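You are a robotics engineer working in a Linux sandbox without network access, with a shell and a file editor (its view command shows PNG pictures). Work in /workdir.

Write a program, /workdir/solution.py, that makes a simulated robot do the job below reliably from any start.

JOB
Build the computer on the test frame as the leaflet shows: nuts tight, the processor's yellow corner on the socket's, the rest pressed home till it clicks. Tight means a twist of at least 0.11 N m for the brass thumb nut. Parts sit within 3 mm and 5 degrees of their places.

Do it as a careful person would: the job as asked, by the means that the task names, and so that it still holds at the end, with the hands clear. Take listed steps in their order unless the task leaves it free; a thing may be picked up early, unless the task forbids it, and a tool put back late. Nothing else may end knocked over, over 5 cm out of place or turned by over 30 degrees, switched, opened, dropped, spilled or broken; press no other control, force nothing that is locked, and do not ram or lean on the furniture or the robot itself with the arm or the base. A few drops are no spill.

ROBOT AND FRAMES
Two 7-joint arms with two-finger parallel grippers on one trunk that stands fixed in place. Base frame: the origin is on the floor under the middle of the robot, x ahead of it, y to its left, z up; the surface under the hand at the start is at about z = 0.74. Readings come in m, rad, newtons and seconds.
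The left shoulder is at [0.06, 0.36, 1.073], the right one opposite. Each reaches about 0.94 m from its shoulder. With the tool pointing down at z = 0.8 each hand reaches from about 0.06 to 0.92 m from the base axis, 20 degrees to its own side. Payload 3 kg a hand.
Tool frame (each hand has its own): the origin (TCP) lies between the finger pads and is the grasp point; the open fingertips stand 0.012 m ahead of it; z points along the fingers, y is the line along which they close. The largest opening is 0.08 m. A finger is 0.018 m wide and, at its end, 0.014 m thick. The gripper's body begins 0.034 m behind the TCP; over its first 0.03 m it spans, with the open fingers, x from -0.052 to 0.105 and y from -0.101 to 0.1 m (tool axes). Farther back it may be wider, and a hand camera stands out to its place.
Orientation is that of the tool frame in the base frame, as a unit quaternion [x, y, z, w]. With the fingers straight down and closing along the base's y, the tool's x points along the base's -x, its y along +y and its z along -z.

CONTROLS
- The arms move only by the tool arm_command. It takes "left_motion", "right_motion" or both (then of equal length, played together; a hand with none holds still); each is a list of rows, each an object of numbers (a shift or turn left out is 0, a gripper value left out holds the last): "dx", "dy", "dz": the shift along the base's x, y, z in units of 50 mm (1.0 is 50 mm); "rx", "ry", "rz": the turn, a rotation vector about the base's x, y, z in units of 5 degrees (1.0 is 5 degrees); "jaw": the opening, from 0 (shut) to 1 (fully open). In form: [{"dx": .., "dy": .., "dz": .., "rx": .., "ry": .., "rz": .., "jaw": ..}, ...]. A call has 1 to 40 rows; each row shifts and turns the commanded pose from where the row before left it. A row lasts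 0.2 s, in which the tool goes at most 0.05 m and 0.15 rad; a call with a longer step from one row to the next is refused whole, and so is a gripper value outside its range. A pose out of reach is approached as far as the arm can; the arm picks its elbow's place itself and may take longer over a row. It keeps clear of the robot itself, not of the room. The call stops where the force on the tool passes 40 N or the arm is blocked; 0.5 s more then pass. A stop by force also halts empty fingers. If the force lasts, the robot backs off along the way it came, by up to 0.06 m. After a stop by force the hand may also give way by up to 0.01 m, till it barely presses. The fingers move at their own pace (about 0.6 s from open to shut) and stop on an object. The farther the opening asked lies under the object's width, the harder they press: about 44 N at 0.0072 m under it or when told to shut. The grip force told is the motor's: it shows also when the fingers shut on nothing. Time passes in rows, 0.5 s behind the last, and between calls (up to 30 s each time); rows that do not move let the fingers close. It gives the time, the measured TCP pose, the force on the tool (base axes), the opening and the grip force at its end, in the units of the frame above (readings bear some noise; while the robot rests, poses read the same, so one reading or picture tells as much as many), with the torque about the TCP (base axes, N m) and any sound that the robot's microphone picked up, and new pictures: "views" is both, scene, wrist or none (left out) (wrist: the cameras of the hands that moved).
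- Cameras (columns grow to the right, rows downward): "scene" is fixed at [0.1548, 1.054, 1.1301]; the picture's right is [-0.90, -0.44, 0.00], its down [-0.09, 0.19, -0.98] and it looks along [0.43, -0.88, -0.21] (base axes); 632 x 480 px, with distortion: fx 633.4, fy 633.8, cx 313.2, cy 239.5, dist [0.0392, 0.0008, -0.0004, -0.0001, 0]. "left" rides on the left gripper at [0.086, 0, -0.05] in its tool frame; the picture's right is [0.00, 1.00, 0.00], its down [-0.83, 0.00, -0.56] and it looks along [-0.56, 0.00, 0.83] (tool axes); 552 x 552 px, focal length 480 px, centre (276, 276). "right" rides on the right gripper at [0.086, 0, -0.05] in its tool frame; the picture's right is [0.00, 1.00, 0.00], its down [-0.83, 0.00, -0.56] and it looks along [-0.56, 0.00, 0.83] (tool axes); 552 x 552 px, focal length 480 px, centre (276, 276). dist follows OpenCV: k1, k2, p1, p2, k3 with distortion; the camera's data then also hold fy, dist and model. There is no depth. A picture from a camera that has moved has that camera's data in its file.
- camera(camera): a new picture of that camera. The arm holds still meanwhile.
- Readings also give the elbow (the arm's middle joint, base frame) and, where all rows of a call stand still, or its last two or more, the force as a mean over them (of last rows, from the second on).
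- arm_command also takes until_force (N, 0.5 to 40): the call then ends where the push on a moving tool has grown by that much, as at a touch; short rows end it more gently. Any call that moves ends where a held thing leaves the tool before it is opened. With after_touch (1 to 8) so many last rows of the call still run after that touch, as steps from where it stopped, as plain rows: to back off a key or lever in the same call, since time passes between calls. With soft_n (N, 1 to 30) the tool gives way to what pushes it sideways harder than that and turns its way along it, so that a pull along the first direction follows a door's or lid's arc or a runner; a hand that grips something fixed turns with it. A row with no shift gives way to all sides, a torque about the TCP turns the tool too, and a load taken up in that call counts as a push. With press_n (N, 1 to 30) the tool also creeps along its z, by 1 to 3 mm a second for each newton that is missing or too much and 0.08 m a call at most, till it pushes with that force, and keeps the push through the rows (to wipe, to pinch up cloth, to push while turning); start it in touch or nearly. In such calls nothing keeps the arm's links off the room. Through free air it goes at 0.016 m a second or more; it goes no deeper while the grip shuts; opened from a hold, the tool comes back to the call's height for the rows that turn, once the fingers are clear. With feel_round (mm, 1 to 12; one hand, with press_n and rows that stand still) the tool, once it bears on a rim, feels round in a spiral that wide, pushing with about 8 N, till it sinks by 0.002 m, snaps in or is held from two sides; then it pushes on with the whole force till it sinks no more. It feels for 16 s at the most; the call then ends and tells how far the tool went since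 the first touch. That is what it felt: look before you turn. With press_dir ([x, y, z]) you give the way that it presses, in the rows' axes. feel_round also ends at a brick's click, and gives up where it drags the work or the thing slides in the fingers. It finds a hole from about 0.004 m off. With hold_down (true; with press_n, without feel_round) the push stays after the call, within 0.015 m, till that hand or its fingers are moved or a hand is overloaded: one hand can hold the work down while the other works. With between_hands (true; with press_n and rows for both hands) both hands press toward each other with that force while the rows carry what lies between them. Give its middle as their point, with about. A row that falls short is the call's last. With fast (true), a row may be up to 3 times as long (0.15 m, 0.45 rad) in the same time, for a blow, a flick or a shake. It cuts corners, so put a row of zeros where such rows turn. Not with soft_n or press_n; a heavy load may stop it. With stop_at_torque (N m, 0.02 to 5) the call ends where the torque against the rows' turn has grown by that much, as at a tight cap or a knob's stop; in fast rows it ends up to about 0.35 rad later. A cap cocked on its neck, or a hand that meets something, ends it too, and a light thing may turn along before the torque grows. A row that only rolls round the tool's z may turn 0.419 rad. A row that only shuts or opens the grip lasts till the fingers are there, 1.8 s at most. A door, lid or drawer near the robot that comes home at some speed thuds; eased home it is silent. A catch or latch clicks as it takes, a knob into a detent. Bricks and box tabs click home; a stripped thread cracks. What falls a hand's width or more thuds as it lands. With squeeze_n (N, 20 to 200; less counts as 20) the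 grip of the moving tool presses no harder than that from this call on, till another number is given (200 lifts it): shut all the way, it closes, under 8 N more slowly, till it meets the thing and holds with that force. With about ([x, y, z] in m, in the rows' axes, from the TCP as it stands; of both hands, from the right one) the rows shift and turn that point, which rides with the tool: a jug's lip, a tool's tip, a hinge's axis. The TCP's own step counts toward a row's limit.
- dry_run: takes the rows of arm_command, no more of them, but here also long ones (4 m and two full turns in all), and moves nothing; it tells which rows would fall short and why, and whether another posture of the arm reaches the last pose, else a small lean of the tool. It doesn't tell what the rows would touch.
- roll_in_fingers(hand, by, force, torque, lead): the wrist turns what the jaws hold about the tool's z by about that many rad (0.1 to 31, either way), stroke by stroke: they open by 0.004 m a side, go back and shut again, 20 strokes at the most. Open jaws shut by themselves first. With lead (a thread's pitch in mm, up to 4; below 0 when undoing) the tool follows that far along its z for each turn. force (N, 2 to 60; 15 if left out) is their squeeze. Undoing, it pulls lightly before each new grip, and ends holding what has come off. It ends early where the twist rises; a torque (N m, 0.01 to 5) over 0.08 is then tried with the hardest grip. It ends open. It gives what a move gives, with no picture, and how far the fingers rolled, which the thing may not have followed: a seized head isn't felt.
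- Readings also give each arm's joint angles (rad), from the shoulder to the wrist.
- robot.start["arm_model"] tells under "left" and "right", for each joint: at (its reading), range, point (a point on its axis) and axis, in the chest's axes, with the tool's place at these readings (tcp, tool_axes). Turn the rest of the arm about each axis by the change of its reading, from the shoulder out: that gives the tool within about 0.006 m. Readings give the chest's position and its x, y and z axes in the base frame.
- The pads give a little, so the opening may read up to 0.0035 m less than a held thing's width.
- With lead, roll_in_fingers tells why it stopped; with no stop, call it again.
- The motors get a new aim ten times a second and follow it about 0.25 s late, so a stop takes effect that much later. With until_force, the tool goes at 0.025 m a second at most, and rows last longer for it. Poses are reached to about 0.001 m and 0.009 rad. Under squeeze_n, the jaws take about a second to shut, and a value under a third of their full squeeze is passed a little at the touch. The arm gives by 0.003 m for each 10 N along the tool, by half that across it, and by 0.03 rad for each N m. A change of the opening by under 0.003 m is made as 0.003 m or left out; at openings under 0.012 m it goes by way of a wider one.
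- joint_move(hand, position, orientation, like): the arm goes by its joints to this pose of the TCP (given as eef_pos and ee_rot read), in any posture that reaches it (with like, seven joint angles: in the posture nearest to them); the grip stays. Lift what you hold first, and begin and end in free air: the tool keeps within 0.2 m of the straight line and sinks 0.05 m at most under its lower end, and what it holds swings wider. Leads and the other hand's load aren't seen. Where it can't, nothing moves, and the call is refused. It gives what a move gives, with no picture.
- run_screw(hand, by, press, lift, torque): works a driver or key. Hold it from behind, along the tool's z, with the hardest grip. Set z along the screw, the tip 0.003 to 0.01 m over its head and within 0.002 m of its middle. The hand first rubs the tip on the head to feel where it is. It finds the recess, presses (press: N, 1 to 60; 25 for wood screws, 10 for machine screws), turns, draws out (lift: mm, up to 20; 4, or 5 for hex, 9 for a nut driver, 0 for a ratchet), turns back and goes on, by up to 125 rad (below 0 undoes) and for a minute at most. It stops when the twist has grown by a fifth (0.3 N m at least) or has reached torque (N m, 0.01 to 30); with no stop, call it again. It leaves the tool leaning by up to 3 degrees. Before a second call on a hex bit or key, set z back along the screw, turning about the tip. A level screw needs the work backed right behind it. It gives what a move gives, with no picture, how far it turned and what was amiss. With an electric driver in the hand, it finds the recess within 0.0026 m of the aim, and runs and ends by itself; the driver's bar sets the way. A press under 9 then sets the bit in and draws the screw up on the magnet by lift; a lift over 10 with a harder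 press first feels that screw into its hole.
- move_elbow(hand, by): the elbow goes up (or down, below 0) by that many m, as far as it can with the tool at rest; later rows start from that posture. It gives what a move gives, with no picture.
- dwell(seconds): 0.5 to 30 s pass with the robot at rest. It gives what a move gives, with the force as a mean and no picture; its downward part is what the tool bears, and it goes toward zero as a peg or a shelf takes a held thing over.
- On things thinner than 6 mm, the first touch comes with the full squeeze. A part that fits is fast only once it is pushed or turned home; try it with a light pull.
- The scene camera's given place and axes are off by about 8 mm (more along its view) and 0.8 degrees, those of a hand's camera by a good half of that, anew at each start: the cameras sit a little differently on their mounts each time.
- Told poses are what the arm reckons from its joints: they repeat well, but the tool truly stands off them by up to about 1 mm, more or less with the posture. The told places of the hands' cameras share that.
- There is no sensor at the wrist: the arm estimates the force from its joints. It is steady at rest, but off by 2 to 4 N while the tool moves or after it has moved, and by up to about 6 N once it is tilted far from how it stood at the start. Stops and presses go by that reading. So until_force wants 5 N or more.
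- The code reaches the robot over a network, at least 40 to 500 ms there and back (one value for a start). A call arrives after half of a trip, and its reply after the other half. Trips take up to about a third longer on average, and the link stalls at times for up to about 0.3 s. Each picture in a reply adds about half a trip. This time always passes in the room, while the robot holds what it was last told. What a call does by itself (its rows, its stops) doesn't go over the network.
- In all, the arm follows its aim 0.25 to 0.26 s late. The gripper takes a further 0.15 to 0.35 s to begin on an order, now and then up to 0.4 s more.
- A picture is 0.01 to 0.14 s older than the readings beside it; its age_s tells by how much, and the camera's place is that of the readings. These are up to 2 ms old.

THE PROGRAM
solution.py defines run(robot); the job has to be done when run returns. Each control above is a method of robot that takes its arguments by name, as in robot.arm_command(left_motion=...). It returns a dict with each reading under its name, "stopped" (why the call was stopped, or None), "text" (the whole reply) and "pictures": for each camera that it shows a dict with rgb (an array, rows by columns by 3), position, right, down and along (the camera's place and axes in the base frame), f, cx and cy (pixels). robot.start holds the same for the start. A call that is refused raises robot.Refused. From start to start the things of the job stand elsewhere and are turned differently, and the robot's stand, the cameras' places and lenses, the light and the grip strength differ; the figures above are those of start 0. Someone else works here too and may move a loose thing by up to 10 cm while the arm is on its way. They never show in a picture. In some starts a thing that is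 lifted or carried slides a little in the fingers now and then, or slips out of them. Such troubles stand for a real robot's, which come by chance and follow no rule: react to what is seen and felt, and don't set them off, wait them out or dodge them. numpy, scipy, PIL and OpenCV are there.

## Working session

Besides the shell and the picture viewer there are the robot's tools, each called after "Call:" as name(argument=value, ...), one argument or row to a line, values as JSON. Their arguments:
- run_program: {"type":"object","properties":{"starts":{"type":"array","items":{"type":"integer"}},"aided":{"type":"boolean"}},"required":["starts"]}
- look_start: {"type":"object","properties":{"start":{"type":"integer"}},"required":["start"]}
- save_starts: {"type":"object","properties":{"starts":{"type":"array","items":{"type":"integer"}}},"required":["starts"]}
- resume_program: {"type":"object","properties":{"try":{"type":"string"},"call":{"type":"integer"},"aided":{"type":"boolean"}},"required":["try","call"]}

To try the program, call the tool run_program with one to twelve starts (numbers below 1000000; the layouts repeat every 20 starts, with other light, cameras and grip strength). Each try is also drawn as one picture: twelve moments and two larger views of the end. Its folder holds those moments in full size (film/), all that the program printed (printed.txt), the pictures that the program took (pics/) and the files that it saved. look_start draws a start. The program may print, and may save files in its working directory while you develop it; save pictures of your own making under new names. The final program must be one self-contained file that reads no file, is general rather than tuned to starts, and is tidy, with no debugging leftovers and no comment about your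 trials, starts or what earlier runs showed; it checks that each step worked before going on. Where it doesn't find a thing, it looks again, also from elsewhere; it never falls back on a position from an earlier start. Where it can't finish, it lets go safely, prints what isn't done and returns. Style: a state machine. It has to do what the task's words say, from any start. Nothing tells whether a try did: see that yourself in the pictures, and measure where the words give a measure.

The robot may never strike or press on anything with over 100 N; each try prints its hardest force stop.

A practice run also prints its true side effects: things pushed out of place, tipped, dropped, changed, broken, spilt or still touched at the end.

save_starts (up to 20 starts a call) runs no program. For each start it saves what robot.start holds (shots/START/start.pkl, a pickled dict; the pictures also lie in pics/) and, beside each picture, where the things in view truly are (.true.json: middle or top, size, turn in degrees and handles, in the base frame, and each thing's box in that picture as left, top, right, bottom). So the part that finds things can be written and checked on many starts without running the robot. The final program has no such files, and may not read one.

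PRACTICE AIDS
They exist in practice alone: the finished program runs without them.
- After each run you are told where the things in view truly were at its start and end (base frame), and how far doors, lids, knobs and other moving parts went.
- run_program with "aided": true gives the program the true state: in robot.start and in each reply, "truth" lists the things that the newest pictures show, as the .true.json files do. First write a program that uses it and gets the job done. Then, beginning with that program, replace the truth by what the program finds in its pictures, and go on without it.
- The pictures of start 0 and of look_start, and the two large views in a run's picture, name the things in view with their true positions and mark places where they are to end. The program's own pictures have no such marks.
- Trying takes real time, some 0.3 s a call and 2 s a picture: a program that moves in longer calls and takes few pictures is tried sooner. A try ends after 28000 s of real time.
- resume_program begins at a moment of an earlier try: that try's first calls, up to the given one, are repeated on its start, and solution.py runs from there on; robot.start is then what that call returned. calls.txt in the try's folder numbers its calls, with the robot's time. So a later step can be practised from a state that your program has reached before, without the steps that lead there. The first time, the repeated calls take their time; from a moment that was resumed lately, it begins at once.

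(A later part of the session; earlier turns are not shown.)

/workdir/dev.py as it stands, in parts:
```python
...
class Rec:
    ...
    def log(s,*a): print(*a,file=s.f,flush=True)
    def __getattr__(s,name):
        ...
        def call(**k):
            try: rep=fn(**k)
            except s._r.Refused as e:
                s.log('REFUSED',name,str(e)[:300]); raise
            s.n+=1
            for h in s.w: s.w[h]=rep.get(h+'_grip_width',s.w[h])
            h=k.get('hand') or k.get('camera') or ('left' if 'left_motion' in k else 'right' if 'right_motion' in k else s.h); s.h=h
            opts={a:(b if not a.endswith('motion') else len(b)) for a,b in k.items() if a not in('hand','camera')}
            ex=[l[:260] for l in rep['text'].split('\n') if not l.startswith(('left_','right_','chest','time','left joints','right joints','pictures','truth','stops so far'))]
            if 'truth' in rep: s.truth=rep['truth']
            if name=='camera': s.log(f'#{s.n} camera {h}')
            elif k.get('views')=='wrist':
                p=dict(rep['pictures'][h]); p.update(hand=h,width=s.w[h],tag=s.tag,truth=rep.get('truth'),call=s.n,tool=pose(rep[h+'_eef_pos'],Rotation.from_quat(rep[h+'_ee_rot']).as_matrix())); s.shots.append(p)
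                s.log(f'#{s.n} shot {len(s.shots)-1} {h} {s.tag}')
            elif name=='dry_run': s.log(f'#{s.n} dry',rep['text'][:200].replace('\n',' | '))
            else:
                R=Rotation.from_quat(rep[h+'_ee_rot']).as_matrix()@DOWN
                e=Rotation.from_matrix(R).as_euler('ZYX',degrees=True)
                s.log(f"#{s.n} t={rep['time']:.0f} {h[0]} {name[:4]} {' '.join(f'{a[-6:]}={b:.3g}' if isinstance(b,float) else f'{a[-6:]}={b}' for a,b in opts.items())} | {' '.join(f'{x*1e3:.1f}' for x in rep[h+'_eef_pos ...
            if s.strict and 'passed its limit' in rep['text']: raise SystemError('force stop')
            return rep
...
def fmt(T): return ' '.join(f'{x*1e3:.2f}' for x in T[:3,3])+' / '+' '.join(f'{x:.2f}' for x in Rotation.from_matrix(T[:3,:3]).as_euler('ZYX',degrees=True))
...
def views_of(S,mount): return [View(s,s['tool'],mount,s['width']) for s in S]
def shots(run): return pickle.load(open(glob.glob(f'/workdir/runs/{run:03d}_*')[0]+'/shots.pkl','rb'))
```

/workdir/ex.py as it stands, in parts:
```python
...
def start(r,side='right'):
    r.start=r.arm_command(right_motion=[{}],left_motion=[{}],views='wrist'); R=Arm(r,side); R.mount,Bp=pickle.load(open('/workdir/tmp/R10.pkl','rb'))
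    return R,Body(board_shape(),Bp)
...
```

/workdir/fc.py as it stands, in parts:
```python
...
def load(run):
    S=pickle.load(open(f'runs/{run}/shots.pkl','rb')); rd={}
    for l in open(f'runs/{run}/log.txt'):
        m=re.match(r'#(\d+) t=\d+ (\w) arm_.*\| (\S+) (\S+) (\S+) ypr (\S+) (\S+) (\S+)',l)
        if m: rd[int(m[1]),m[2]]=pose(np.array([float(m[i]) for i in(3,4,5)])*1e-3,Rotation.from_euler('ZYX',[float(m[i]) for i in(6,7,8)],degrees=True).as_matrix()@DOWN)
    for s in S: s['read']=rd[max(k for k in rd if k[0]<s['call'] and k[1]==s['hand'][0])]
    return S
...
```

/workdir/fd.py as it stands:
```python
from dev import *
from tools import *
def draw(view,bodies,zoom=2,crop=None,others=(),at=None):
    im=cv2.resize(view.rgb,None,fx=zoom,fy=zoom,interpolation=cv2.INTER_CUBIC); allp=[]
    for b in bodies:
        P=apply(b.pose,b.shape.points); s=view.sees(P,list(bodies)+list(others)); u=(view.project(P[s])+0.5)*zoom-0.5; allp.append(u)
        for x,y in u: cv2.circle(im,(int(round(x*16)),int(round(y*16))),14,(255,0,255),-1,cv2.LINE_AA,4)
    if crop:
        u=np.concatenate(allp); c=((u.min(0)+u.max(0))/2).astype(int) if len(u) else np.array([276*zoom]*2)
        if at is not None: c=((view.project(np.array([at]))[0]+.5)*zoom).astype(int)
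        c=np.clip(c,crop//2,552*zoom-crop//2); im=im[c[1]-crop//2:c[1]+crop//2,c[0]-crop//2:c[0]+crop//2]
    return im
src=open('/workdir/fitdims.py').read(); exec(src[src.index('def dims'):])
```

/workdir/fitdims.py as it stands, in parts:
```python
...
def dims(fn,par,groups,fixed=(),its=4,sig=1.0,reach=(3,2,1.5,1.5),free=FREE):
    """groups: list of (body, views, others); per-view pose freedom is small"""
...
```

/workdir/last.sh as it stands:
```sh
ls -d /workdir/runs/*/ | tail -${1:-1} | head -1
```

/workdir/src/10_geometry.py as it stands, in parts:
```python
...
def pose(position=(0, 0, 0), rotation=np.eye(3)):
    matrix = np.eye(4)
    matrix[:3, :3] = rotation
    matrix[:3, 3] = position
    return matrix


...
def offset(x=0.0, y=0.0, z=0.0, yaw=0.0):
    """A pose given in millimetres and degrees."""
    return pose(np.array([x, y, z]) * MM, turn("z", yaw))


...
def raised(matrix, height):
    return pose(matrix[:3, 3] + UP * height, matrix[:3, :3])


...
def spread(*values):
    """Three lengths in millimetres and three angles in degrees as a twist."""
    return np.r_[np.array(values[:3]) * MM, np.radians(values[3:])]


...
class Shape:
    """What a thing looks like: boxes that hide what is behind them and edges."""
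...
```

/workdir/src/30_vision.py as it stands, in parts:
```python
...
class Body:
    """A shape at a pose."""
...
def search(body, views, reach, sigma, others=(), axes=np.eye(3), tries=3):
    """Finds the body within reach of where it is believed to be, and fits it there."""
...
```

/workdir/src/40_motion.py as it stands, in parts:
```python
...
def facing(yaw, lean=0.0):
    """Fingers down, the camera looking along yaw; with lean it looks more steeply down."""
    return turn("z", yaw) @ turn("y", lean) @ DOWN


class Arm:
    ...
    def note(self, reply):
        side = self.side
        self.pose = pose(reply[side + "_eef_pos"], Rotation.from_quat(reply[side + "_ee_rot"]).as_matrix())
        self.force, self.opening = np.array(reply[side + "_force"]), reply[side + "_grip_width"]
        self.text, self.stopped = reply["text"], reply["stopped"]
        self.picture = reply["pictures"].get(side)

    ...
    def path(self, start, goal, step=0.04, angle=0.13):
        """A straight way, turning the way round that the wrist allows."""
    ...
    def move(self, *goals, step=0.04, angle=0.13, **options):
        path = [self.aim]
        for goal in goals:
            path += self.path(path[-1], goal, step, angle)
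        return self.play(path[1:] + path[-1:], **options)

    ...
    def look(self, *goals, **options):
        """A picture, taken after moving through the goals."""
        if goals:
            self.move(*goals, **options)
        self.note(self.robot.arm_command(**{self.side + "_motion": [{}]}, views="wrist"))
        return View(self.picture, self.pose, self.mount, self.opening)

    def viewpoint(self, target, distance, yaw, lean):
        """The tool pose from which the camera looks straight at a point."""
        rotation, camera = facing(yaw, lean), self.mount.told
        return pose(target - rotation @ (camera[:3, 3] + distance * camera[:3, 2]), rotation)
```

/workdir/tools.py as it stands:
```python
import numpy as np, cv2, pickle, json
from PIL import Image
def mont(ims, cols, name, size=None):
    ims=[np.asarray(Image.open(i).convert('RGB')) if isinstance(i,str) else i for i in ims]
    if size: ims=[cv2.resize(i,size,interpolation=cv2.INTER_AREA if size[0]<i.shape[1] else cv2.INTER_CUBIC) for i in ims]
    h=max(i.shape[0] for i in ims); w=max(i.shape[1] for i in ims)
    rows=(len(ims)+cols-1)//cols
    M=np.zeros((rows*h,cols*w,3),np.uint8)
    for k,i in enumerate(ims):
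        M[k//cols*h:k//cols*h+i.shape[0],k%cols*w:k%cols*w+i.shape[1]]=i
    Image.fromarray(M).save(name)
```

```bash
cd /workdir; cut -c1-250 $(./last.sh)/log.txt
```

```text
#1 shot 0 left 
#2 t=96 l roll by=1.2 force=15 torque=0.14 lead=0.7 | 511.8 -95.7 790.2 ypr -69.6 0.1 0.1 F [0.9, -0.5, -1.0] T [0.06, 0.17, -0.12] w 24.4/0 fingers rolled: 1.204 strokes: 2
   j7 -0.087
#3 t=98 l arm_ motion=10 | 512.1 -95.4 790.0 ypr 0.3 -0.2 0.1 F [-0.2, -0.8, -0.2] T [0.16, -0.01, 0.07] w 24.4/0
#4 t=106 l roll by=1.2 force=15 torque=0.14 lead=0.7 | 511.8 -95.8 790.0 ypr -68.7 0.0 0.4 F [0.2, -0.4, -1.2] T [0.02, 0.13, 0.03] w 25.2/0 fingers rolled: 1.204 strokes: 2
   j7 -0.117
#5 t=109 l arm_ motion=14 | 511.8 -95.6 789.3 ypr 35.0 0.3 -0.3 F [0.3, -0.3, -0.1] T [0.12, 0.11, -0.06] w 25.2/0
#6 t=117 l roll by=1.2 force=15 torque=0.14 lead=0.7 | 511.7 -95.6 789.2 ypr -34.0 0.2 -0.2 F [0.5, -1.2, -0.2] T [0.23, 0.13, -0.11] w 24.4/0 fingers rolled: 1.204 strokes: 2
   j7 0.367
#7 t=118 l arm_ motion=5 | 511.7 -95.6 789.7 ypr -60.2 -0.2 0.1 F [0.4, -0.7, -0.4] T [0.09, 0.05, -0.1] w 24.4/0
#8 t=125 l roll by=1.2 force=15 torque=0.14 lead=0.7 | 511.3 -95.6 789.5 ypr -129.1 -0.1 0.3 F [-0.1, -0.6, -0.4] T [0.12, 0.03, -0.17] w 25.2/0 fingers rolled: 1.204 strokes: 2
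   j7 -1.105
#9 t=130 l arm_ motion=22 | 511.9 -95.4 789.4 ypr 35.2 0.3 -0.1 F [-1.6, -1.0, 0.0] T [0.15, -0.15, -0.07] w 25.2/0
#10 t=136 l roll by=0.6 force=15 torque=0.14 lead=0.7 | 511.6 -95.6 789.3 ypr 0.6 -0.1 -0.1 F [0.2, -0.9, 0.2] T [0.07, 0.1, -0.06] w 24.4/0 fingers rolled: 0.593 strokes: 1
   j7 0.866
#11 t=138 l arm_ motion=6 | 511.9 -95.1 789.2 ypr 35.3 0.1 -0.2 F [0.6, -0.4, -0.1] T [0.13, 0.15, 0.05] w 24.4/0
#12 t=146 l roll by=2.4 force=15 torque=0.14 lead=0.7 | 511.5 -95.3 789.5 ypr -102.5 -0.0 -0.2 F [-0.4, -1.3, 0.1] T [0.27, -0.09, 0.01] w 24.9/0 fingers rolled: 2.409 strokes: 2
   j7 -0.707
#13 t=150 l arm_ motion=19 | 511.7 -95.2 789.5 ypr 35.4 0.1 0.0 F [0.4, -1.5, 0.9] T [0.24, 0.18, -0.08] w 24.9/0
#14 t=160 l roll by=4 force=15 torque=0.14 lead=0.7 | 511.3 -95.6 789.2 ypr 166.0 -0.1 -0.2 F [-0.5, -0.6, 0.0] T [0.19, 0.03, -0.05] w 24.4/0 fingers rolled: 3.997 strokes: 2
   j7 -2.143
#15 t=166 l arm_ motion=30 | 511.0 -95.5 789.1 ypr 35.2 0.3 0.1 F [0.0, 0.1, 0.4] T [-0.02, 0.03, -0.05] w 24.4/0
#16 t=167 l arm_ motion=1 eeze_n=20 | 511.3 -95.7 789.2 ypr 35.2 0.2 0.1 F [-0.2, -0.1, 0.3] T [-0.02, 0.01, -0.11] w 14.5/18
#17 t=170 l arm_ motion=4 torque=0.12 | 511.3 -95.3 789.1 ypr -34.8 0.1 0.1 F [0.2, 1.3, -0.7] T [0.04, 0.16, -0.11] w 14.5/18
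#18 t=170 l arm_ motion=1 | 511.2 -95.4 789.1 ypr -34.8 0.1 0.1 F [0.2, 0.6, -0.6] T [0.05, 0.18, -0.11] w 24.4/0
#19 t=172 l arm_ motion=4 | 511.8 -95.4 789.7 ypr 35.5 0.3 0.2 F [-0.3, -1.0, -0.1] T [-0.05, 0.02, -0.26] w 24.4/0
#20 t=173 l arm_ motion=1 eeze_n=20 | 511.7 -95.5 789.5 ypr 35.4 0.3 0.2 F [-0.2, -1.3, 0.2] T [0.0, 0.01, -0.13] w 15.4/17
#21 t=175 l arm_ motion=4 torque=0.12 | 511.7 -95.6 789.4 ypr -34.6 0.3 0.3 F [0.6, -0.2, -0.6] T [0.16, 0.15, -0.06] w 15.4/16 stopped in row 4 (left hand): the torque grew by the amount asked; the commanded pose is now the measured one
#22 t=177 l arm_ motion=1 | 511.7 -95.6 789.4 ypr -34.6 0.3 0.3 F [0.6, -0.5, -0.6] T [0.16, 0.17, -0.04] w 24.4/0
#23 t=178 l arm_ motion=4 | 512.5 -95.1 789.7 ypr 35.6 0.3 -0.0 F [0.2, -0.8, -0.3] T [0.08, 0.02, -0.11] w 24.4/0
#24 t=179 l arm_ motion=1 eeze_n=20 | 511.8 -95.1 789.6 ypr 35.0 0.3 0.1 F [0.5, -0.3, -0.7] T [0.17, 0.09, -0.15] w 14.8/18
#25 t=181 l arm_ motion=4 torque=0.12 | 511.4 -95.3 789.5 ypr -12.6 0.2 0.1 F [0.0, -0.6, 0.3] T [0.19, 0.07, -0.1] w 14.5/17 stopped in row 3 (left hand): the torque grew by the amount asked; the commanded pose is now the measured one
#26 t=182 l arm_ motion=1 | 511.4 -95.3 789.5 ypr -12.6 0.2 0.1 F [0.0, -0.8, 0.1] T [0.17, 0.05, -0.08] w 24.4/0
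#27 t=183 l arm_ motion=4 | 511.9 -94.7 789.5 ypr 35.2 0.1 -0.2 F [0.1, -0.4, -0.4] T [0.03, 0.12, -0.08] w 24.4/0
```

```bash
cd /workdir; tail -22 runs/018_start10/calls.txt | head -3; grep -n "shot\|==" runs/018_start10/log.txt | head -30 | cut -c1-60 | tr '\n' ';'; cat > solution.py <<'E'
import sys; sys.path.insert(0,'/workdir')
from ex import *
@main
def run(r):
    R,B=start(r); R.move(raised(R.aim,.08))
    t=np.array([.446,-.312,.744])
    for d,y,l in[(.33,0,34),(.28,90,0),(.28,0,0),(.28,-90,0),(.3,150,10)]:
        R.look(R.viewpoint(t,d,y,l))
    R.move(pose((.45,-.25,1.08),facing(0)))
    for t,d,y,l in[((.62,0,.74),.42,0,34),((.70,0,.86),.42,0,0),((.70,-.1,.86),.42,25,-10),((.70,.1,.86),.42,-20,-10)]:
        R.look(R.viewpoint(np.array(t),d,y,l))
E
```

```text
383 1155.2 s arm_command
384 1156.0 s arm_command
385 1156.1 s camera
1:#1 shot 0 left ;2:#2 shot 1 right ;12:#10 shot 2 right ;15:#12 shot 3 right ;18:#15 shot 4 right ;35:#26 shot 5 right ;37:== power;39:#28 shot 6 right power;45:#32 shot 7 right power;49:#35 shot 8 right power;52:#37 shot 9 left power;55:#39 shot 10 left power;60:#43 shot 11 left power;63:#46 shot 12 left power;67:#49 shot 13 left power;78:#56 shot 14 left power;
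```

Call:
resume_program(
  try="018_start10",
  call=391,
)

```text
start 10: the program ran to its end; ended at 1165 s after 2 calls; force stops 1, the hardest at 40 N; side effects: tc power is still touched; picture: runs/020_start10/film.png
truly, at the start (base frame, m): test frame middle [0.429, -0.025, 0.758], turned -86.0 degrees; mainboard middle [0.409, 0.281, 0.77], turned -81.0 degrees; processor middle [0.355, -0.324, 0.755], turned -88.0 degrees; brass thumb nut middle [0.523, 0.391, 0.752], turned -81.0 degrees; brass thumb nut middle [0.532, 0.337, 0.752], turned -81.0 degrees; brass thumb nut middle [0.541, 0.282, 0.752], turned -81.0 degrees; brass thumb nut middle [0.549, 0.228, 0.752], turned -81.0 degrees; processor heat sink middle [0.359, -0.399, 0.762], turned -88.0 degrees; processor fan middle [0.449, -0.397, 0.751], turned -88.0 degrees; copper chipset cooler middle [0.518, -0.224, 0.752], turned -88.0 degrees; yellow power module middle [0.419, -0.294, 0.75], turned 101.0 degrees; red memory module middle [0.388, -0.218, 0.761], turned -88.0 degrees; red memory module middle [0.389, -0.258, 0.761], turned -88.0 degrees; purple graphics card middle [0.55, -0.354, 0.78], turned -88.0 degrees; black mainboard tray middle [0.436, 0.306, 0.746], turned -81.0 degrees; computer leaflet middle [0.723, 0.019, 0.873], turned -86.0 degrees
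truly, at the end (base frame, m): test frame middle [0.426, -0.023, 0.758], turned -86.0 degrees; mainboard middle [0.426, -0.024, 0.781], turned -86.0 degrees; brass thumb nut middle [0.344, 0.048, 0.774], turned -110.0 degrees; brass thumb nut middle [0.497, 0.059, 0.774], turned -104.0 degrees; brass thumb nut middle [0.355, -0.106, 0.774], turned -112.0 degrees; brass thumb nut middle [0.509, -0.094, 0.774], turned -109.0 degrees; processor heat sink middle [0.447, -0.002, 0.792], turned -86.0 degrees; processor fan middle [0.447, -0.002, 0.812], turned -86.0 degrees; copper chipset cooler middle [0.389, -0.006, 0.775], turned -86.0 degrees; yellow power module middle [0.452, -0.061, 0.967], turned -91.0 degrees; red memory module middle [0.388, -0.218, 0.761], turned -88.0 degrees; red memory module middle [0.443, -0.054, 0.787], turned -86.0 degrees; purple graphics card middle [0.354, -0.026, 0.804], turned -86.0 degrees; computer leaflet middle [0.723, 0.019, 0.873], turned -86.0 degrees; beige component tray middle [0.446, -0.312, 0.749], turned -88.0 degrees; black mainboard tray middle [0.436, 0.306, 0.746], turned -81.0 degrees
```

```bash
cd /workdir; cut -c1-150 $(./last.sh)/log.txt | grep -v shot; python3 -c "
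from fd import *
S=shots(20); mont([S[i]['rgb'] for i in (1,2,3,6,7,8)],3,'tmp/m.png')"
```

```text
#2 t=1165 r arm_ motion=4 | 449.4 -119.2 1014.2 ypr 33.4 -88.8 56.0 F [-2.9, -1.3, -1.0] T [0.4, 0.09, -0.15] w 62.1/0 stopped in row 4 (left hand): t
ABORT force stopTraceback (most recent call last):
  File "<string>", line 3, in <module>
    S=shots(20); mont([S[i]['rgb'] for i in (1,2,3,6,7,8)],3,'tmp/m.png')
                       ~^^^
IndexError: list index out of range
```

View /workdir/tmp/m.png

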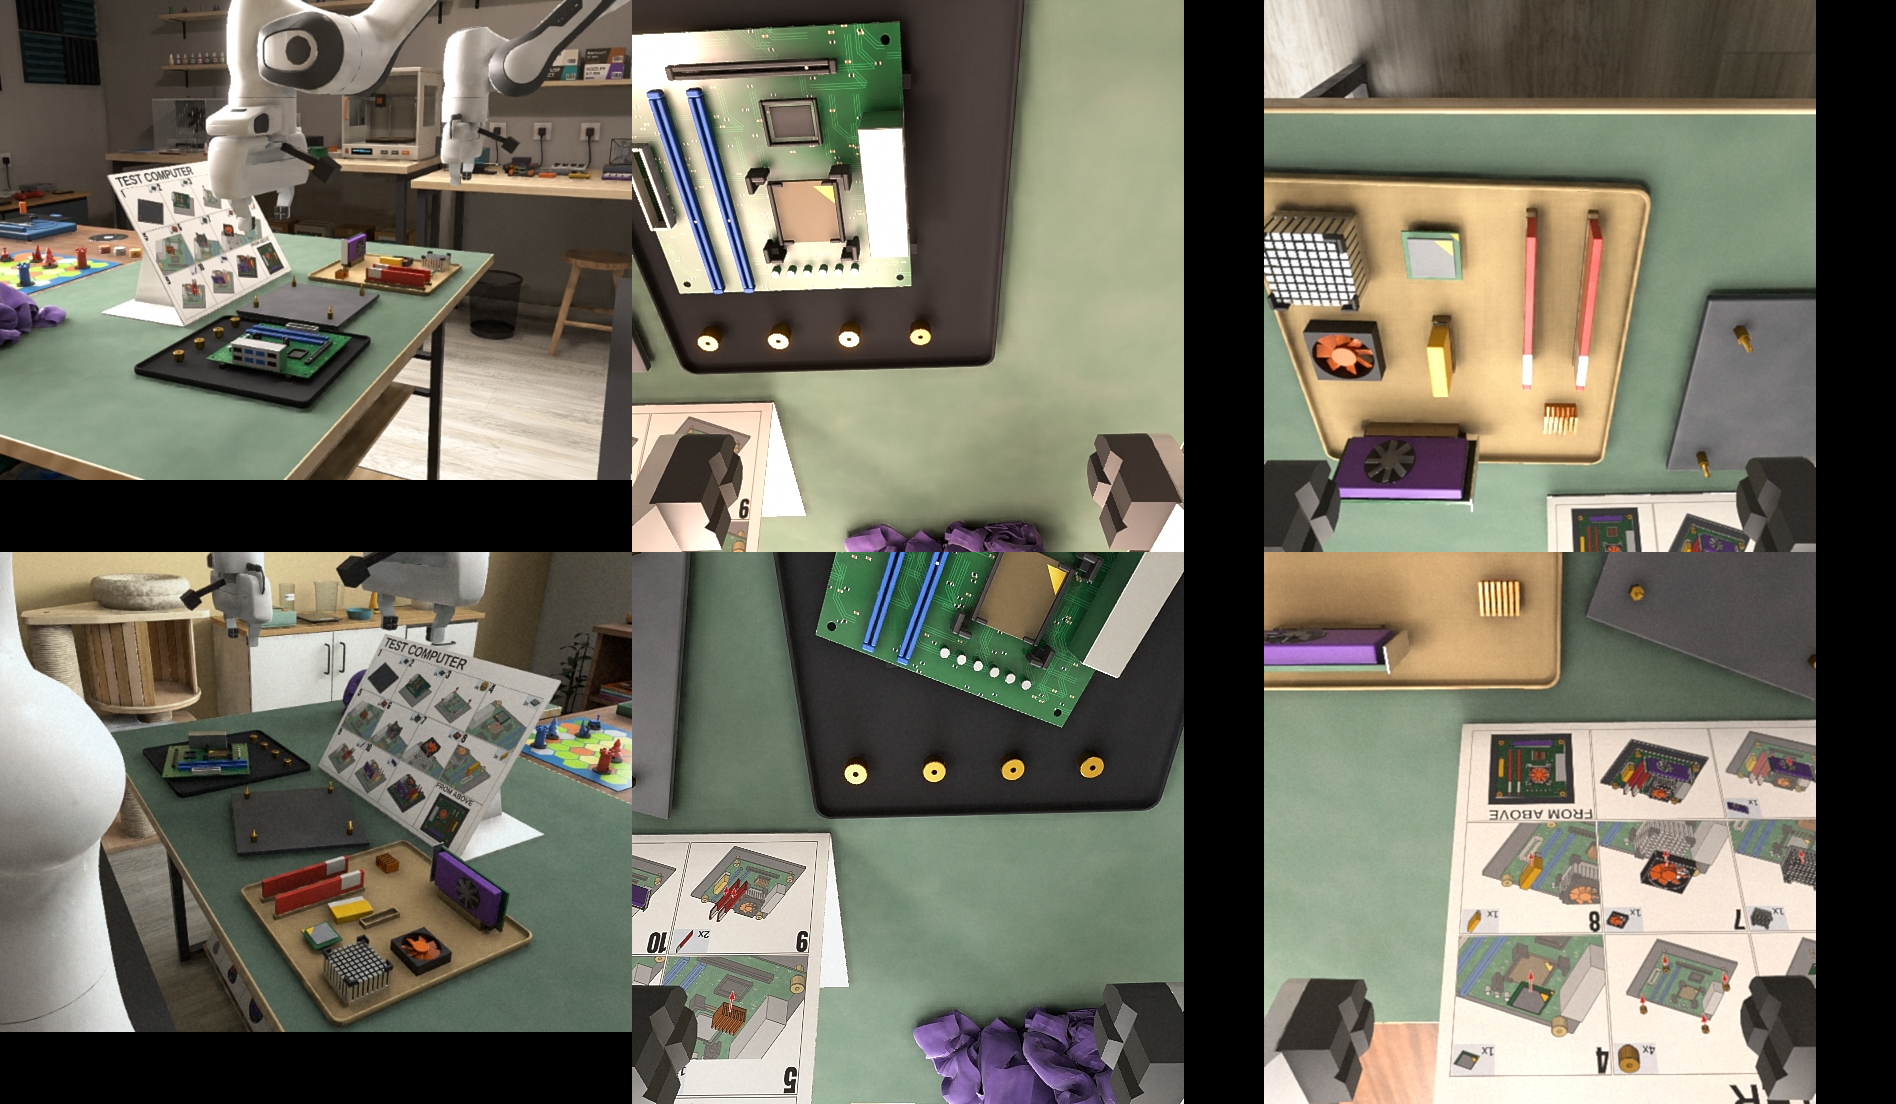

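Call:
resume_program(
  try="018_start10",
  call=392,
)

```text
start 10: the program ran to its end; ended at 1212 s after 21 calls; force stops 0; side effects: tc power is still touched; picture: runs/021_start10/film.png
truly, at the start (base frame, m): test frame middle [0.429, -0.025, 0.758], turned -86.0 degrees; mainboard middle [0.409, 0.281, 0.77], turned -81.0 degrees; processor middle [0.355, -0.324, 0.755], turned -88.0 degrees; brass thumb nut middle [0.523, 0.391, 0.752], turned -81.0 degrees; brass thumb nut middle [0.532, 0.337, 0.752], turned -81.0 degrees; brass thumb nut middle [0.541, 0.282, 0.752], turned -81.0 degrees; brass thumb nut middle [0.549, 0.228, 0.752], turned -81.0 degrees; processor heat sink middle [0.359, -0.399, 0.762], turned -88.0 degrees; processor fan middle [0.449, -0.397, 0.751], turned -88.0 degrees; copper chipset cooler middle [0.518, -0.224, 0.752], turned -88.0 degrees; yellow power module middle [0.419, -0.294, 0.75], turned 101.0 degrees; red memory module middle [0.388, -0.218, 0.761], turned -88.0 degrees; red memory module middle [0.389, -0.258, 0.761], turned -88.0 degrees; purple graphics card middle [0.55, -0.354, 0.78], turned -88.0 degrees; black mainboard tray middle [0.436, 0.306, 0.746], turned -81.0 degrees; computer leaflet middle [0.723, 0.019, 0.873], turned -86.0 degrees
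truly, at the end (base frame, m): test frame middle [0.426, -0.023, 0.758], turned -86.0 degrees; mainboard middle [0.426, -0.024, 0.781], turned -86.0 degrees; brass thumb nut middle [0.344, 0.048, 0.774], turned -110.0 degrees; brass thumb nut middle [0.497, 0.059, 0.774], turned -104.0 degrees; brass thumb nut middle [0.355, -0.106, 0.774], turned -112.0 degrees; brass thumb nut middle [0.509, -0.094, 0.774], turned -109.0 degrees; processor heat sink middle [0.447, -0.002, 0.792], turned -86.0 degrees; processor fan middle [0.447, -0.002, 0.812], turned -86.0 degrees; copper chipset cooler middle [0.389, -0.006, 0.775], turned -86.0 degrees; yellow power module middle [0.45, -0.059, 0.958], turned -91.0 degrees; red memory module middle [0.388, -0.218, 0.761], turned -88.0 degrees; red memory module middle [0.443, -0.054, 0.787], turned -86.0 degrees; purple graphics card middle [0.354, -0.026, 0.804], turned -86.0 degrees; computer leaflet middle [0.723, 0.019, 0.873], turned -86.0 degrees; beige component tray middle [0.446, -0.312, 0.749], turned -88.0 degrees; black mainboard tray middle [0.436, 0.306, 0.746], turned -81.0 degrees
```

```bash
cd /workdir; cut -c1-150 $(./last.sh)/log.txt | grep -v shot; python3 -c "
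from fd import *
S=shots(21); mont([S[i]['rgb'] for i in (1,2,3,6,7,8)],3,'tmp/m.png')"
```

```text
#2 t=1171 r arm_ motion=4 | 419.6 -419.2 1080.5 ypr -0.0 0.5 -0.3 F [-1.4, 1.0, -1.0] T [-0.03, -0.21, 0.12] w 62.1/0
#3 t=1174 r arm_ motion=6 | 488.5 -313.3 985.4 ypr -0.2 33.9 -0.2 F [1.0, 0.4, 0.8] T [0.06, 0.02, 0.1] w 62.1/0
#5 t=1179 r arm_ motion=14 | 446.9 -382.9 924.8 ypr 89.7 0.4 -0.1 F [-0.8, -0.5, 1.7] T [0.17, -0.18, 0.12] w 62.1/0
#7 t=1183 r arm_ motion=14 | 373.9 -312.9 924.8 ypr -0.2 0.2 -0.1 F [-1.8, -0.1, 1.4] T [0.13, -0.26, 0.04] w 62.1/0
#9 t=1189 r arm_ motion=14 | 445.7 -239.3 925.1 ypr -89.8 0.2 0.0 F [-0.1, -0.4, 0.0] T [0.05, -0.19, 0.11] w 62.1/0
#11 t=1197 r arm_ motion=34 | 488.2 -335.6 954.4 ypr 149.8 10.1 0.1 F [-1.3, 1.0, 1.2] T [0.05, -0.14, 0.15] w 62.1/0
#13 t=1203 r arm_ motion=22 | 451.1 -249.3 1080.3 ypr 0.0 0.2 0.5 F [0.3, -0.2, -0.5] T [0.13, -0.09, 0.08] w 62.1/0
#14 t=1206 r arm_ motion=10 | 616.4 -54.7 1073.0 ypr -0.2 26.6 -0.1 F [-1.8, 0.3, 1.3] T [0.02, -0.32, 0.19] w 62.1/0 right hand out of reach, approac
#16 t=1208 r arm_ motion=5 | 586.4 -31.3 1109.9 ypr 0.0 14.9 0.1 F [-0.9, 0.3, -0.6] T [0.06, -0.08, 0.04] w 62.1/0 right hand out of reach, approache
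#18 t=1209 r arm_ motion=6 | 586.5 -31.4 1109.8 ypr 0.0 15.1 0.1 F [-1.0, -0.1, -0.8] T [0.1, -0.1, 0.05] w 62.1/0 right hand out of reach, approached
#20 t=1211 r arm_ motion=7 | 552.9 60.2 1117.6 ypr -9.4 3.4 -0.1 F [-0.1, 1.1, 0.6] T [-0.1, -0.14, 0.1] w 62.1/0 right hand out of reach, approached 
```

View /workdir/tmp/m.png

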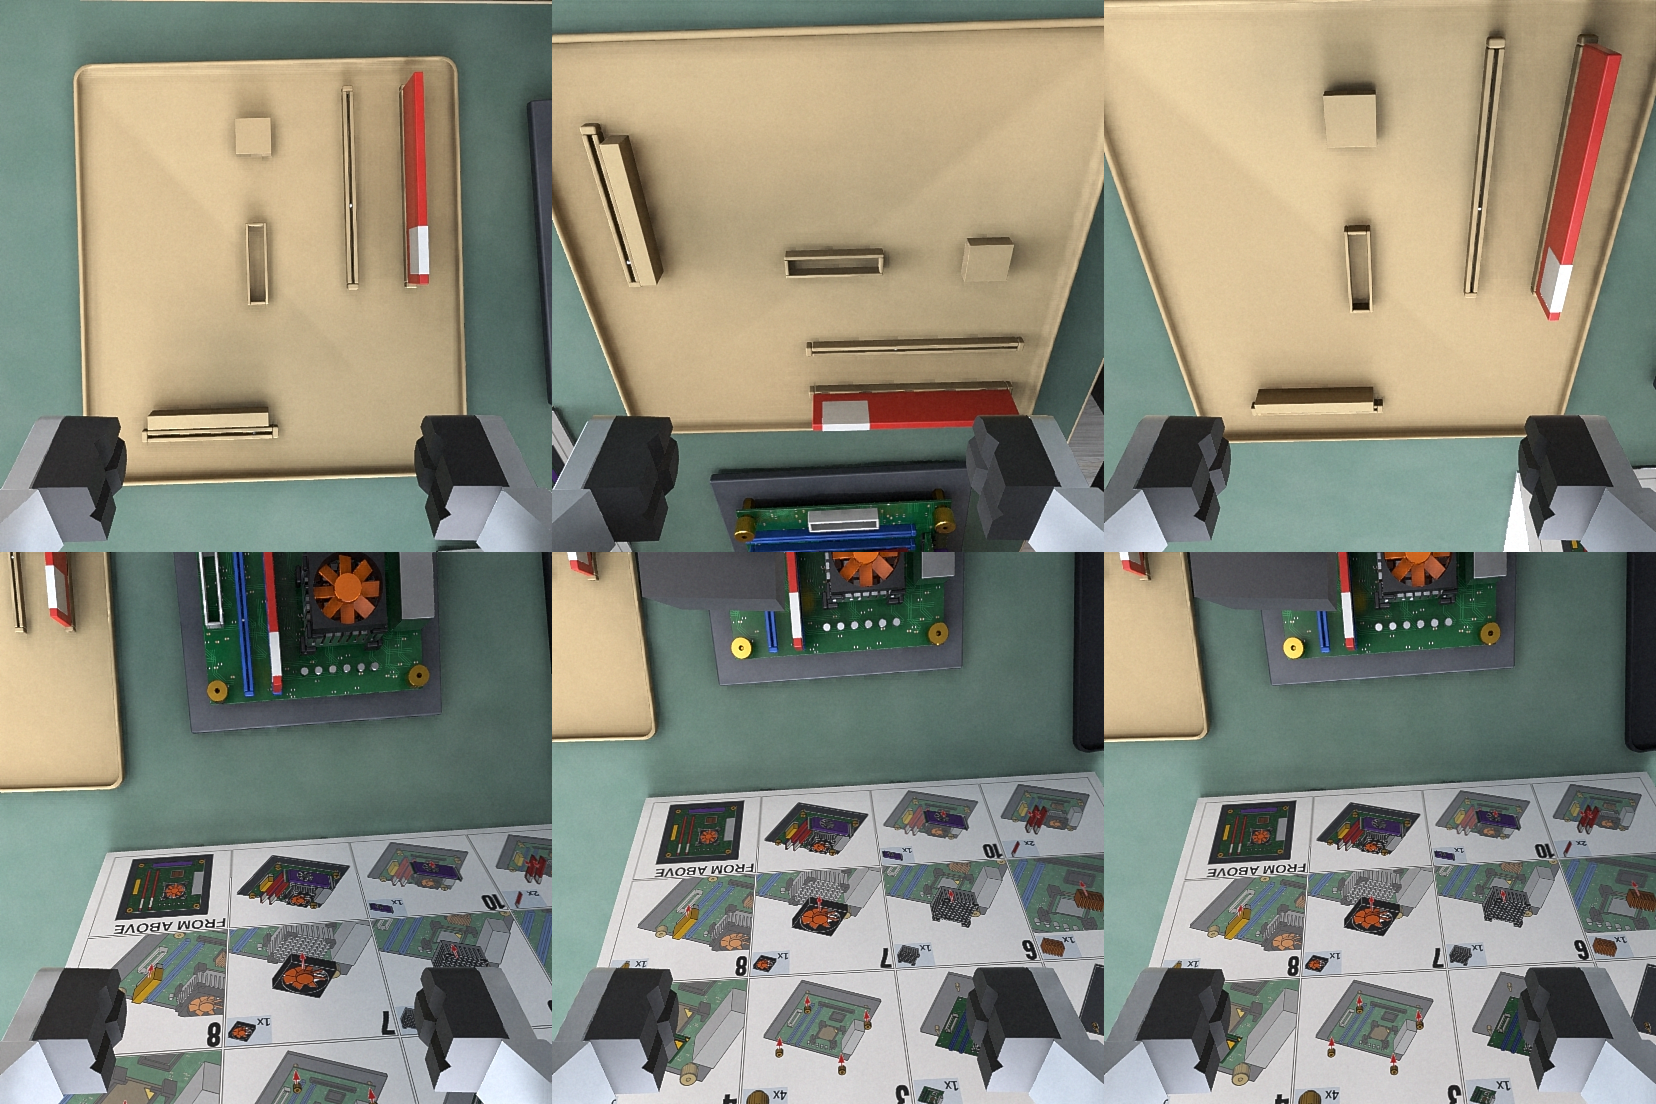

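```bash
cd /workdir; grep "reach" runs/021*/log.txt | cut -c130-420; cat fitdims.py | sed -n '/^def dims/,$p'
```

```text
out of reach, approached as far as the arm can: row 8 (row 8: joint 1 at its end (1 is at the shoulder); short by 0.035 m and 0.07 rad)
t of reach, approached as far as the arm can: row 2 (row 2: the arm would meet the other arm; short by 0.008 m and 0.035 rad)
 of reach, approached as far as the arm can: row 1 (row 1: the arm would meet the other arm; short by 0.034 m and 0.122 rad)
of reach, approached as far as the arm can: row 3 (row 3: joint 1 at its end (1 is at the shoulder); short by 0.009 m and 0.017 rad)
def dims(fn,par,groups,fixed=(),its=4,sig=1.0,reach=(3,2,1.5,1.5),free=FREE):
    """groups: list of (body, views, others); per-view pose freedom is small"""
    keys=[k for k in par if k not in fixed]; par=dict(par); p0=dict(par)
    for it in range(its):
        solids,lines=fn(**par); sh=Shape(solids,lines)
        def pts(pp):
            L=np.array(fn(**pp)[1],float); out=[]
            for k in range(len(L)):
                n=(sh.line==k).sum(); out+=[L[k,0]+(L[k,1]-L[k,0])*(i+0.5)/n for i in range(n)]
            return np.array(out)
        D=np.stack([(pts({**par,k:par[k]+0.01})-pts(par))/0.01*MM for k in keys],-1)
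        K=len(keys); A=np.eye(K)/sig**2; g=-np.array([par[k]-p0[k] for k in keys])/sig**2
        stat=np.zeros((len(lines),3))
        for body,views,others in groups:
            body.shape=sh; sl=adjust([body],views,[free],others,reaches=(reach[min(it,3)],)*2)
            n=K+6+6*len(views); M=np.zeros((n,n)); r=np.zeros(n)
            M[K:K+6,K:K+6]=np.diag(free**-2); M[K+6:,K+6:]=np.diag(np.tile(POSTURE_SPREAD,len(views))**-2); r[K+6:]=-M[K+6:,K+6:]@sl.ravel()
            for v,view in enumerate(views):
                s=view.sees(apply(body.pose,sh.points),[body]+list(others))
                if s.sum()<4: continue
                eye=view.eye@nudged(np.eye(4),sl[v]); R=reach[min(it,3)]
                world,local,pull,shift,w=find_edges(view,eye,body,s,R); w=w/(1+(shift/(0.45*R))**2)**2
                o=pull@eye[:3,:3].T
                J=np.c_[np.einsum('ni,nik->nk',o@body.pose[:3,:3],D[s]),o,np.cross(world-body.pose[:3,3],o),-pull,-np.cross(local,pull)]
                c=np.r_[0:K+6,K+6+6*v:K+12+6*v]; M[np.ix_(c,c)]+=J.T@(J*w[:,None]); r[c]+=J.T@(w*shift)
                np.add.at(stat,sh.line[s],np.c_[w*0+1,w,w*shift])
            X=np.linalg.solve(M[K:,K:],np.c_[M[K:,:K],r[K:]]); A+=M[:K,:K]-M[:K,K:]@X[:,:K]; g+=r[:K]-M[:K,K:]@X[:,K]
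        d=np.linalg.solve(A,g)
        for k,x in zip(keys,d): par[k]+=x
    sd=np.sqrt(np.diag(np.linalg.inv(A)))
    print(' '.join(f'{k}={par[k]:.2f}'+(f'(±{s:.2f})' if s>0.12 else '') for k,s in zip(keys,sd)),'| support',[round(float(b.support),2) for b,_,_ in groups][:8])
    return par,stat
```

```bash
cd /workdir; python3 -c "
import pickle,numpy as np
s=pickle.load(open('shots/0/start.pkl','rb'))
for h in('left','right'):
    m=s['arm_model'][h]; print(h,{k:v for k,v in m.items() if k!='joints'})
    for j in m['joints']: print('  ',j)
print([k for k in s])
"; grep -h "dry" runs/*/log.txt | head -5 | cut -c1-300
cat > ft.py <<'E'
from fd import *
S=shots(21); M,_=pickle.load(open('tmp/R10.pkl','rb')); V=views_of(S[1:6],M)
def fn(w=260,l=285,rz=11,px=10,py=-91,ps=24,pz=12.8,hx=10,hy=-5,hw=13.9,hl=54.8,hz=14,rx=-55,ry=-55,rw=7.1,rl=138.6,rh=10.8,gx=43,gy=109,gw=92,gl=6.9,gz=10.4,bx=45,by=100,bw=80,bl=10,bz=18):
    B=[box(px,py,ps,ps,4,pz),box(hx,hy,hw,hl,4,hz),box(rx,ry,rw,rl,4,rh),box(gx,gy,gw,gl,4,gz),box(bx,by,bw,bl,4,bz)]
    L=[]
    for b in B: L+=rim(b)
    L+=[((a*w/2,-125,rz),(a*w/2,125,rz)) for a in(-1,1)]+[((-112,a*l/2,rz),(112,a*l/2,rz)) for a in(-1,1)]
    return B,L
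import inspect
par={k:v.default for k,v in inspect.signature(fn).parameters.items()}
b=Body(Shape(*fn()),offset(446,-312,740,-88))
for i in range(2): par,_=dims(fn,par,[(b,V,[])],sig=2,reach=(5,3,2,1.5),free=spread(1,1,.1,.05,.05,1))
print(fmt(b.pose))
mont([draw(V[i],[b],zoom=1.5) for i in(0,1)],2,'tmp/m.png')
E
python3 ft.py
```

```text
left {'at': [0.09809, 0.07714, -0.02478, 2.21919, 0.00244, 0.84526, 0.07226], 'range': [[-2.86234, 2.86234], [-1.72788, 1.72788], [-2.86234, 2.86234], [0.10472, 3.03687], [-2.86234, 2.86234], [-0.57596, 3.12414], [-3.64774, 2.07694]], 'point': [[0.06, 0.36, 0.0], [0.06, 0.36, 0.0], [0.0842, 0.3576, 0.3151], [0.1663, 0.3516, 0.3087], [0.5074, 0.3269, 0.1156], [0.5074, 0.3269, 0.1156], [0.5952, 0.3206, 0.0086]], 'axis': [[0.0, 0.0, -1.0], [0.0979, 0.9952, 0.0], [-0.0767, 0.0075, -0.997], [0.0733, 0.9973, 0.0019], [-0.7462, 0.0536, 0.6635], [0.0717, 0.9974, 0.0], [0.0001, 0.0, 1.0]], 'slides': [False, False, False, False, False, False, False], 'tcp': [0.5952, 0.3206, -0.0914], 'tool_axes': [[-1.0, -0.0005, 0.0001], [-0.0005, 1.0, 0.0], [-0.0001, 0.0, -1.0]]}
w=260.34(±0.27) l=283.43(±0.33) rz=10.80(±0.33) px=9.79 py=-90.48(±0.15) ps=24.05(±0.13) pz=12.24(±0.36) hx=9.80 hy=-4.96(±0.12) hw=13.68(±0.17) hl=53.19(±0.21) hz=10.84(±0.35) rx=-55.01 ry=-54.15(±0.21) rw=5.30 rl=138.77(±0.41) rh=8.54(±0.34) gx=43.28(±0.22) gy=109.89(±0.16) gw=88.96(±0.42) gl=4.97 gz=10.67(±0.40) bx=44.85(±0.14) by=100.77(±0.15) bw=80.14(±0.26) bl=11.44 bz=17.83(±0.34) | support [0.62]
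w=260.18(±0.27) l=283.05(±0.31) rz=11.04(±0.33) px=9.64 py=-90.35(±0.14) ps=24.05(±0.13) pz=12.19(±0.36) hx=10.32 hy=-4.75 hw=12.39 hl=53.21(±0.21) hz=10.61(±0.33) rx=-54.90 ry=-53.97(±0.32) rw=4.58 rl=139.01(±0.61) rh=7.88(±0.33) gx=43.30(±0.27) gy=110.28(±0.14) gw=88.87(±0.52) gl=4.97 gz=10.14(±0.39) bx=44.74(±0.15) by=101.26(±0.14) bw=80.24(±0.28) bl=11.68 bz=17.40(±0.34) | support [0.68]
445.02 -312.12 739.67 / -88.34 0.26 0.03Traceback (most recent call last):
  File "<string>", line 6, in <module>
    for j in m['joints']: print('  ',j)
             ~^^^^^^^^^^
KeyError: 'joints'
```

View /workdir/tmp/m.png

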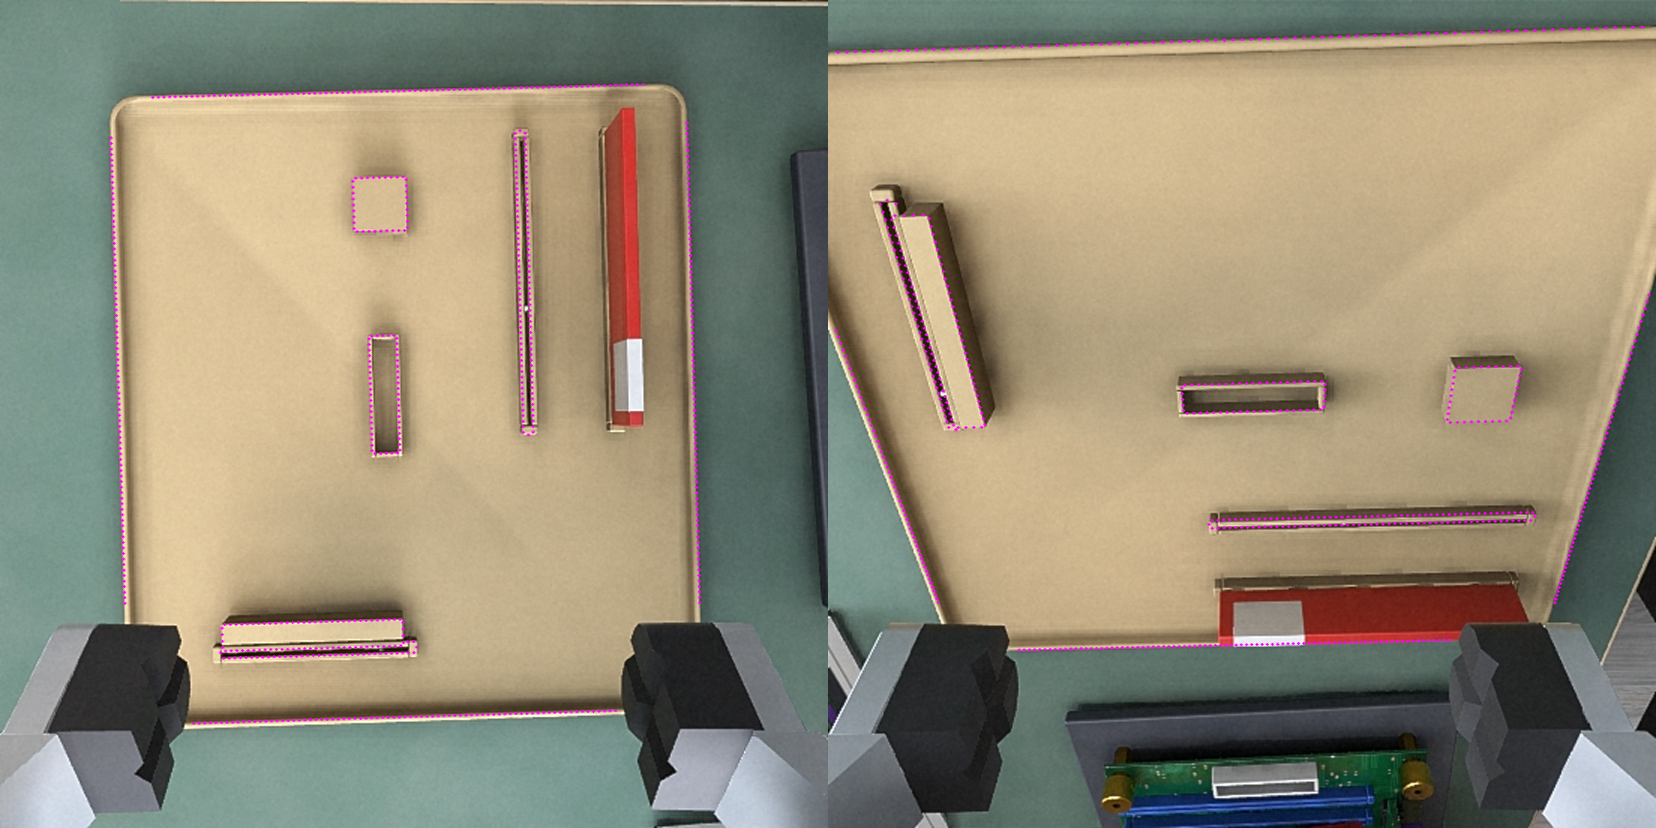

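```bash
cd /workdir; grep -h "joint" runs/018*/log.txt | cut -c1-200; cat > solution.py <<'E'
import sys; sys.path.insert(0,'/workdir')
from ex import *
@main
def run(r):
    R,B=start(r)
    def j(): r.log('     ',re.search(r'right_joint angles: (.*)',R.text)[1],re.search(r'right_elbow: (.*)',R.text)[1])
    j(); R.move(raised(R.aim,.08)); j()
    t=np.array([.446,-.312,.744])
    for d,y,l in[(.33,0,34),(.28,90,0),(.28,0,0),(.28,-90,0),(.3,150,10)]:
        R.move(R.viewpoint(t,d,y,l)); j()
    R.move(pose((.45,-.25,1.08),facing(0))); j()
    R.move(pose((.55,-.3,.9),facing(0))); j()
    rep=r.dry_run(right_motion=[dict(dx=2),dict(dx=3,rz=4),dict(dx=3),dict(dx=-6)]); r.log({k:v for k,v in rep.items() if k!='pictures'})
    rep=r.dry_run(right_motion=[dict(dx=2),dict(dz=1)]); r.log({k:v for k,v in rep.items() if k!='pictures'})
    rep=r.joint_move(hand='right',position=[.45,-.35,.98],orientation=[0,1,0,0],like=[0,0,0,2.4,0,.8,0]); R.note(rep); j()
E
sed -i "s/elif name=='dry_run': s.log(f'#{s.n} dry',rep\['text'\]\[:200\]/elif name=='dry_run': s.log(f'#{s.n} dry',rep['text'][:160]/" dev.py
```

```text
right_joint angles: [0.726, 0.234, -0.48, 2.552, 1.845, 1.543, -2.731] right_elbow: [0.193, -0.293, 1.3639] right joints allow a t
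```

Call:
resume_program(
  try="018_start10",
  call=392,
)

```text
start 10: the program ran to its end; ended at 1202 s after 12 calls; force stops 0; side effects: tc power is still touched; picture: runs/022_start10/film.png
truly, at the start (base frame, m): test frame middle [0.429, -0.025, 0.758], turned -86.0 degrees; mainboard middle [0.409, 0.281, 0.77], turned -81.0 degrees; processor middle [0.355, -0.324, 0.755], turned -88.0 degrees; brass thumb nut middle [0.523, 0.391, 0.752], turned -81.0 degrees; brass thumb nut middle [0.532, 0.337, 0.752], turned -81.0 degrees; brass thumb nut middle [0.541, 0.282, 0.752], turned -81.0 degrees; brass thumb nut middle [0.549, 0.228, 0.752], turned -81.0 degrees; processor heat sink middle [0.359, -0.399, 0.762], turned -88.0 degrees; processor fan middle [0.449, -0.397, 0.751], turned -88.0 degrees; copper chipset cooler middle [0.518, -0.224, 0.752], turned -88.0 degrees; yellow power module middle [0.419, -0.294, 0.75], turned 101.0 degrees; red memory module middle [0.388, -0.218, 0.761], turned -88.0 degrees; red memory module middle [0.389, -0.258, 0.761], turned -88.0 degrees; purple graphics card middle [0.55, -0.354, 0.78], turned -88.0 degrees; black mainboard tray middle [0.436, 0.306, 0.746], turned -81.0 degrees; computer leaflet middle [0.723, 0.019, 0.873], turned -86.0 degrees
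truly, at the end (base frame, m): test frame middle [0.426, -0.023, 0.758], turned -86.0 degrees; mainboard middle [0.426, -0.024, 0.781], turned -86.0 degrees; brass thumb nut middle [0.344, 0.048, 0.774], turned -110.0 degrees; brass thumb nut middle [0.497, 0.059, 0.774], turned -104.0 degrees; brass thumb nut middle [0.355, -0.106, 0.774], turned -112.0 degrees; brass thumb nut middle [0.509, -0.094, 0.774], turned -109.0 degrees; processor heat sink middle [0.447, -0.002, 0.792], turned -86.0 degrees; processor fan middle [0.447, -0.002, 0.812], turned -86.0 degrees; copper chipset cooler middle [0.389, -0.006, 0.775], turned -86.0 degrees; yellow power module middle [0.45, -0.059, 0.958], turned -91.0 degrees; red memory module middle [0.388, -0.218, 0.761], turned -88.0 degrees; red memory module middle [0.443, -0.054, 0.787], turned -86.0 degrees; purple graphics card middle [0.354, -0.026, 0.804], turned -86.0 degrees; beige component tray middle [0.446, -0.312, 0.749], turned -88.0 degrees; computer leaflet middle [0.723, 0.019, 0.873], turned -86.0 degrees; black mainboard tray middle [0.436, 0.306, 0.746], turned -81.0 degrees
```

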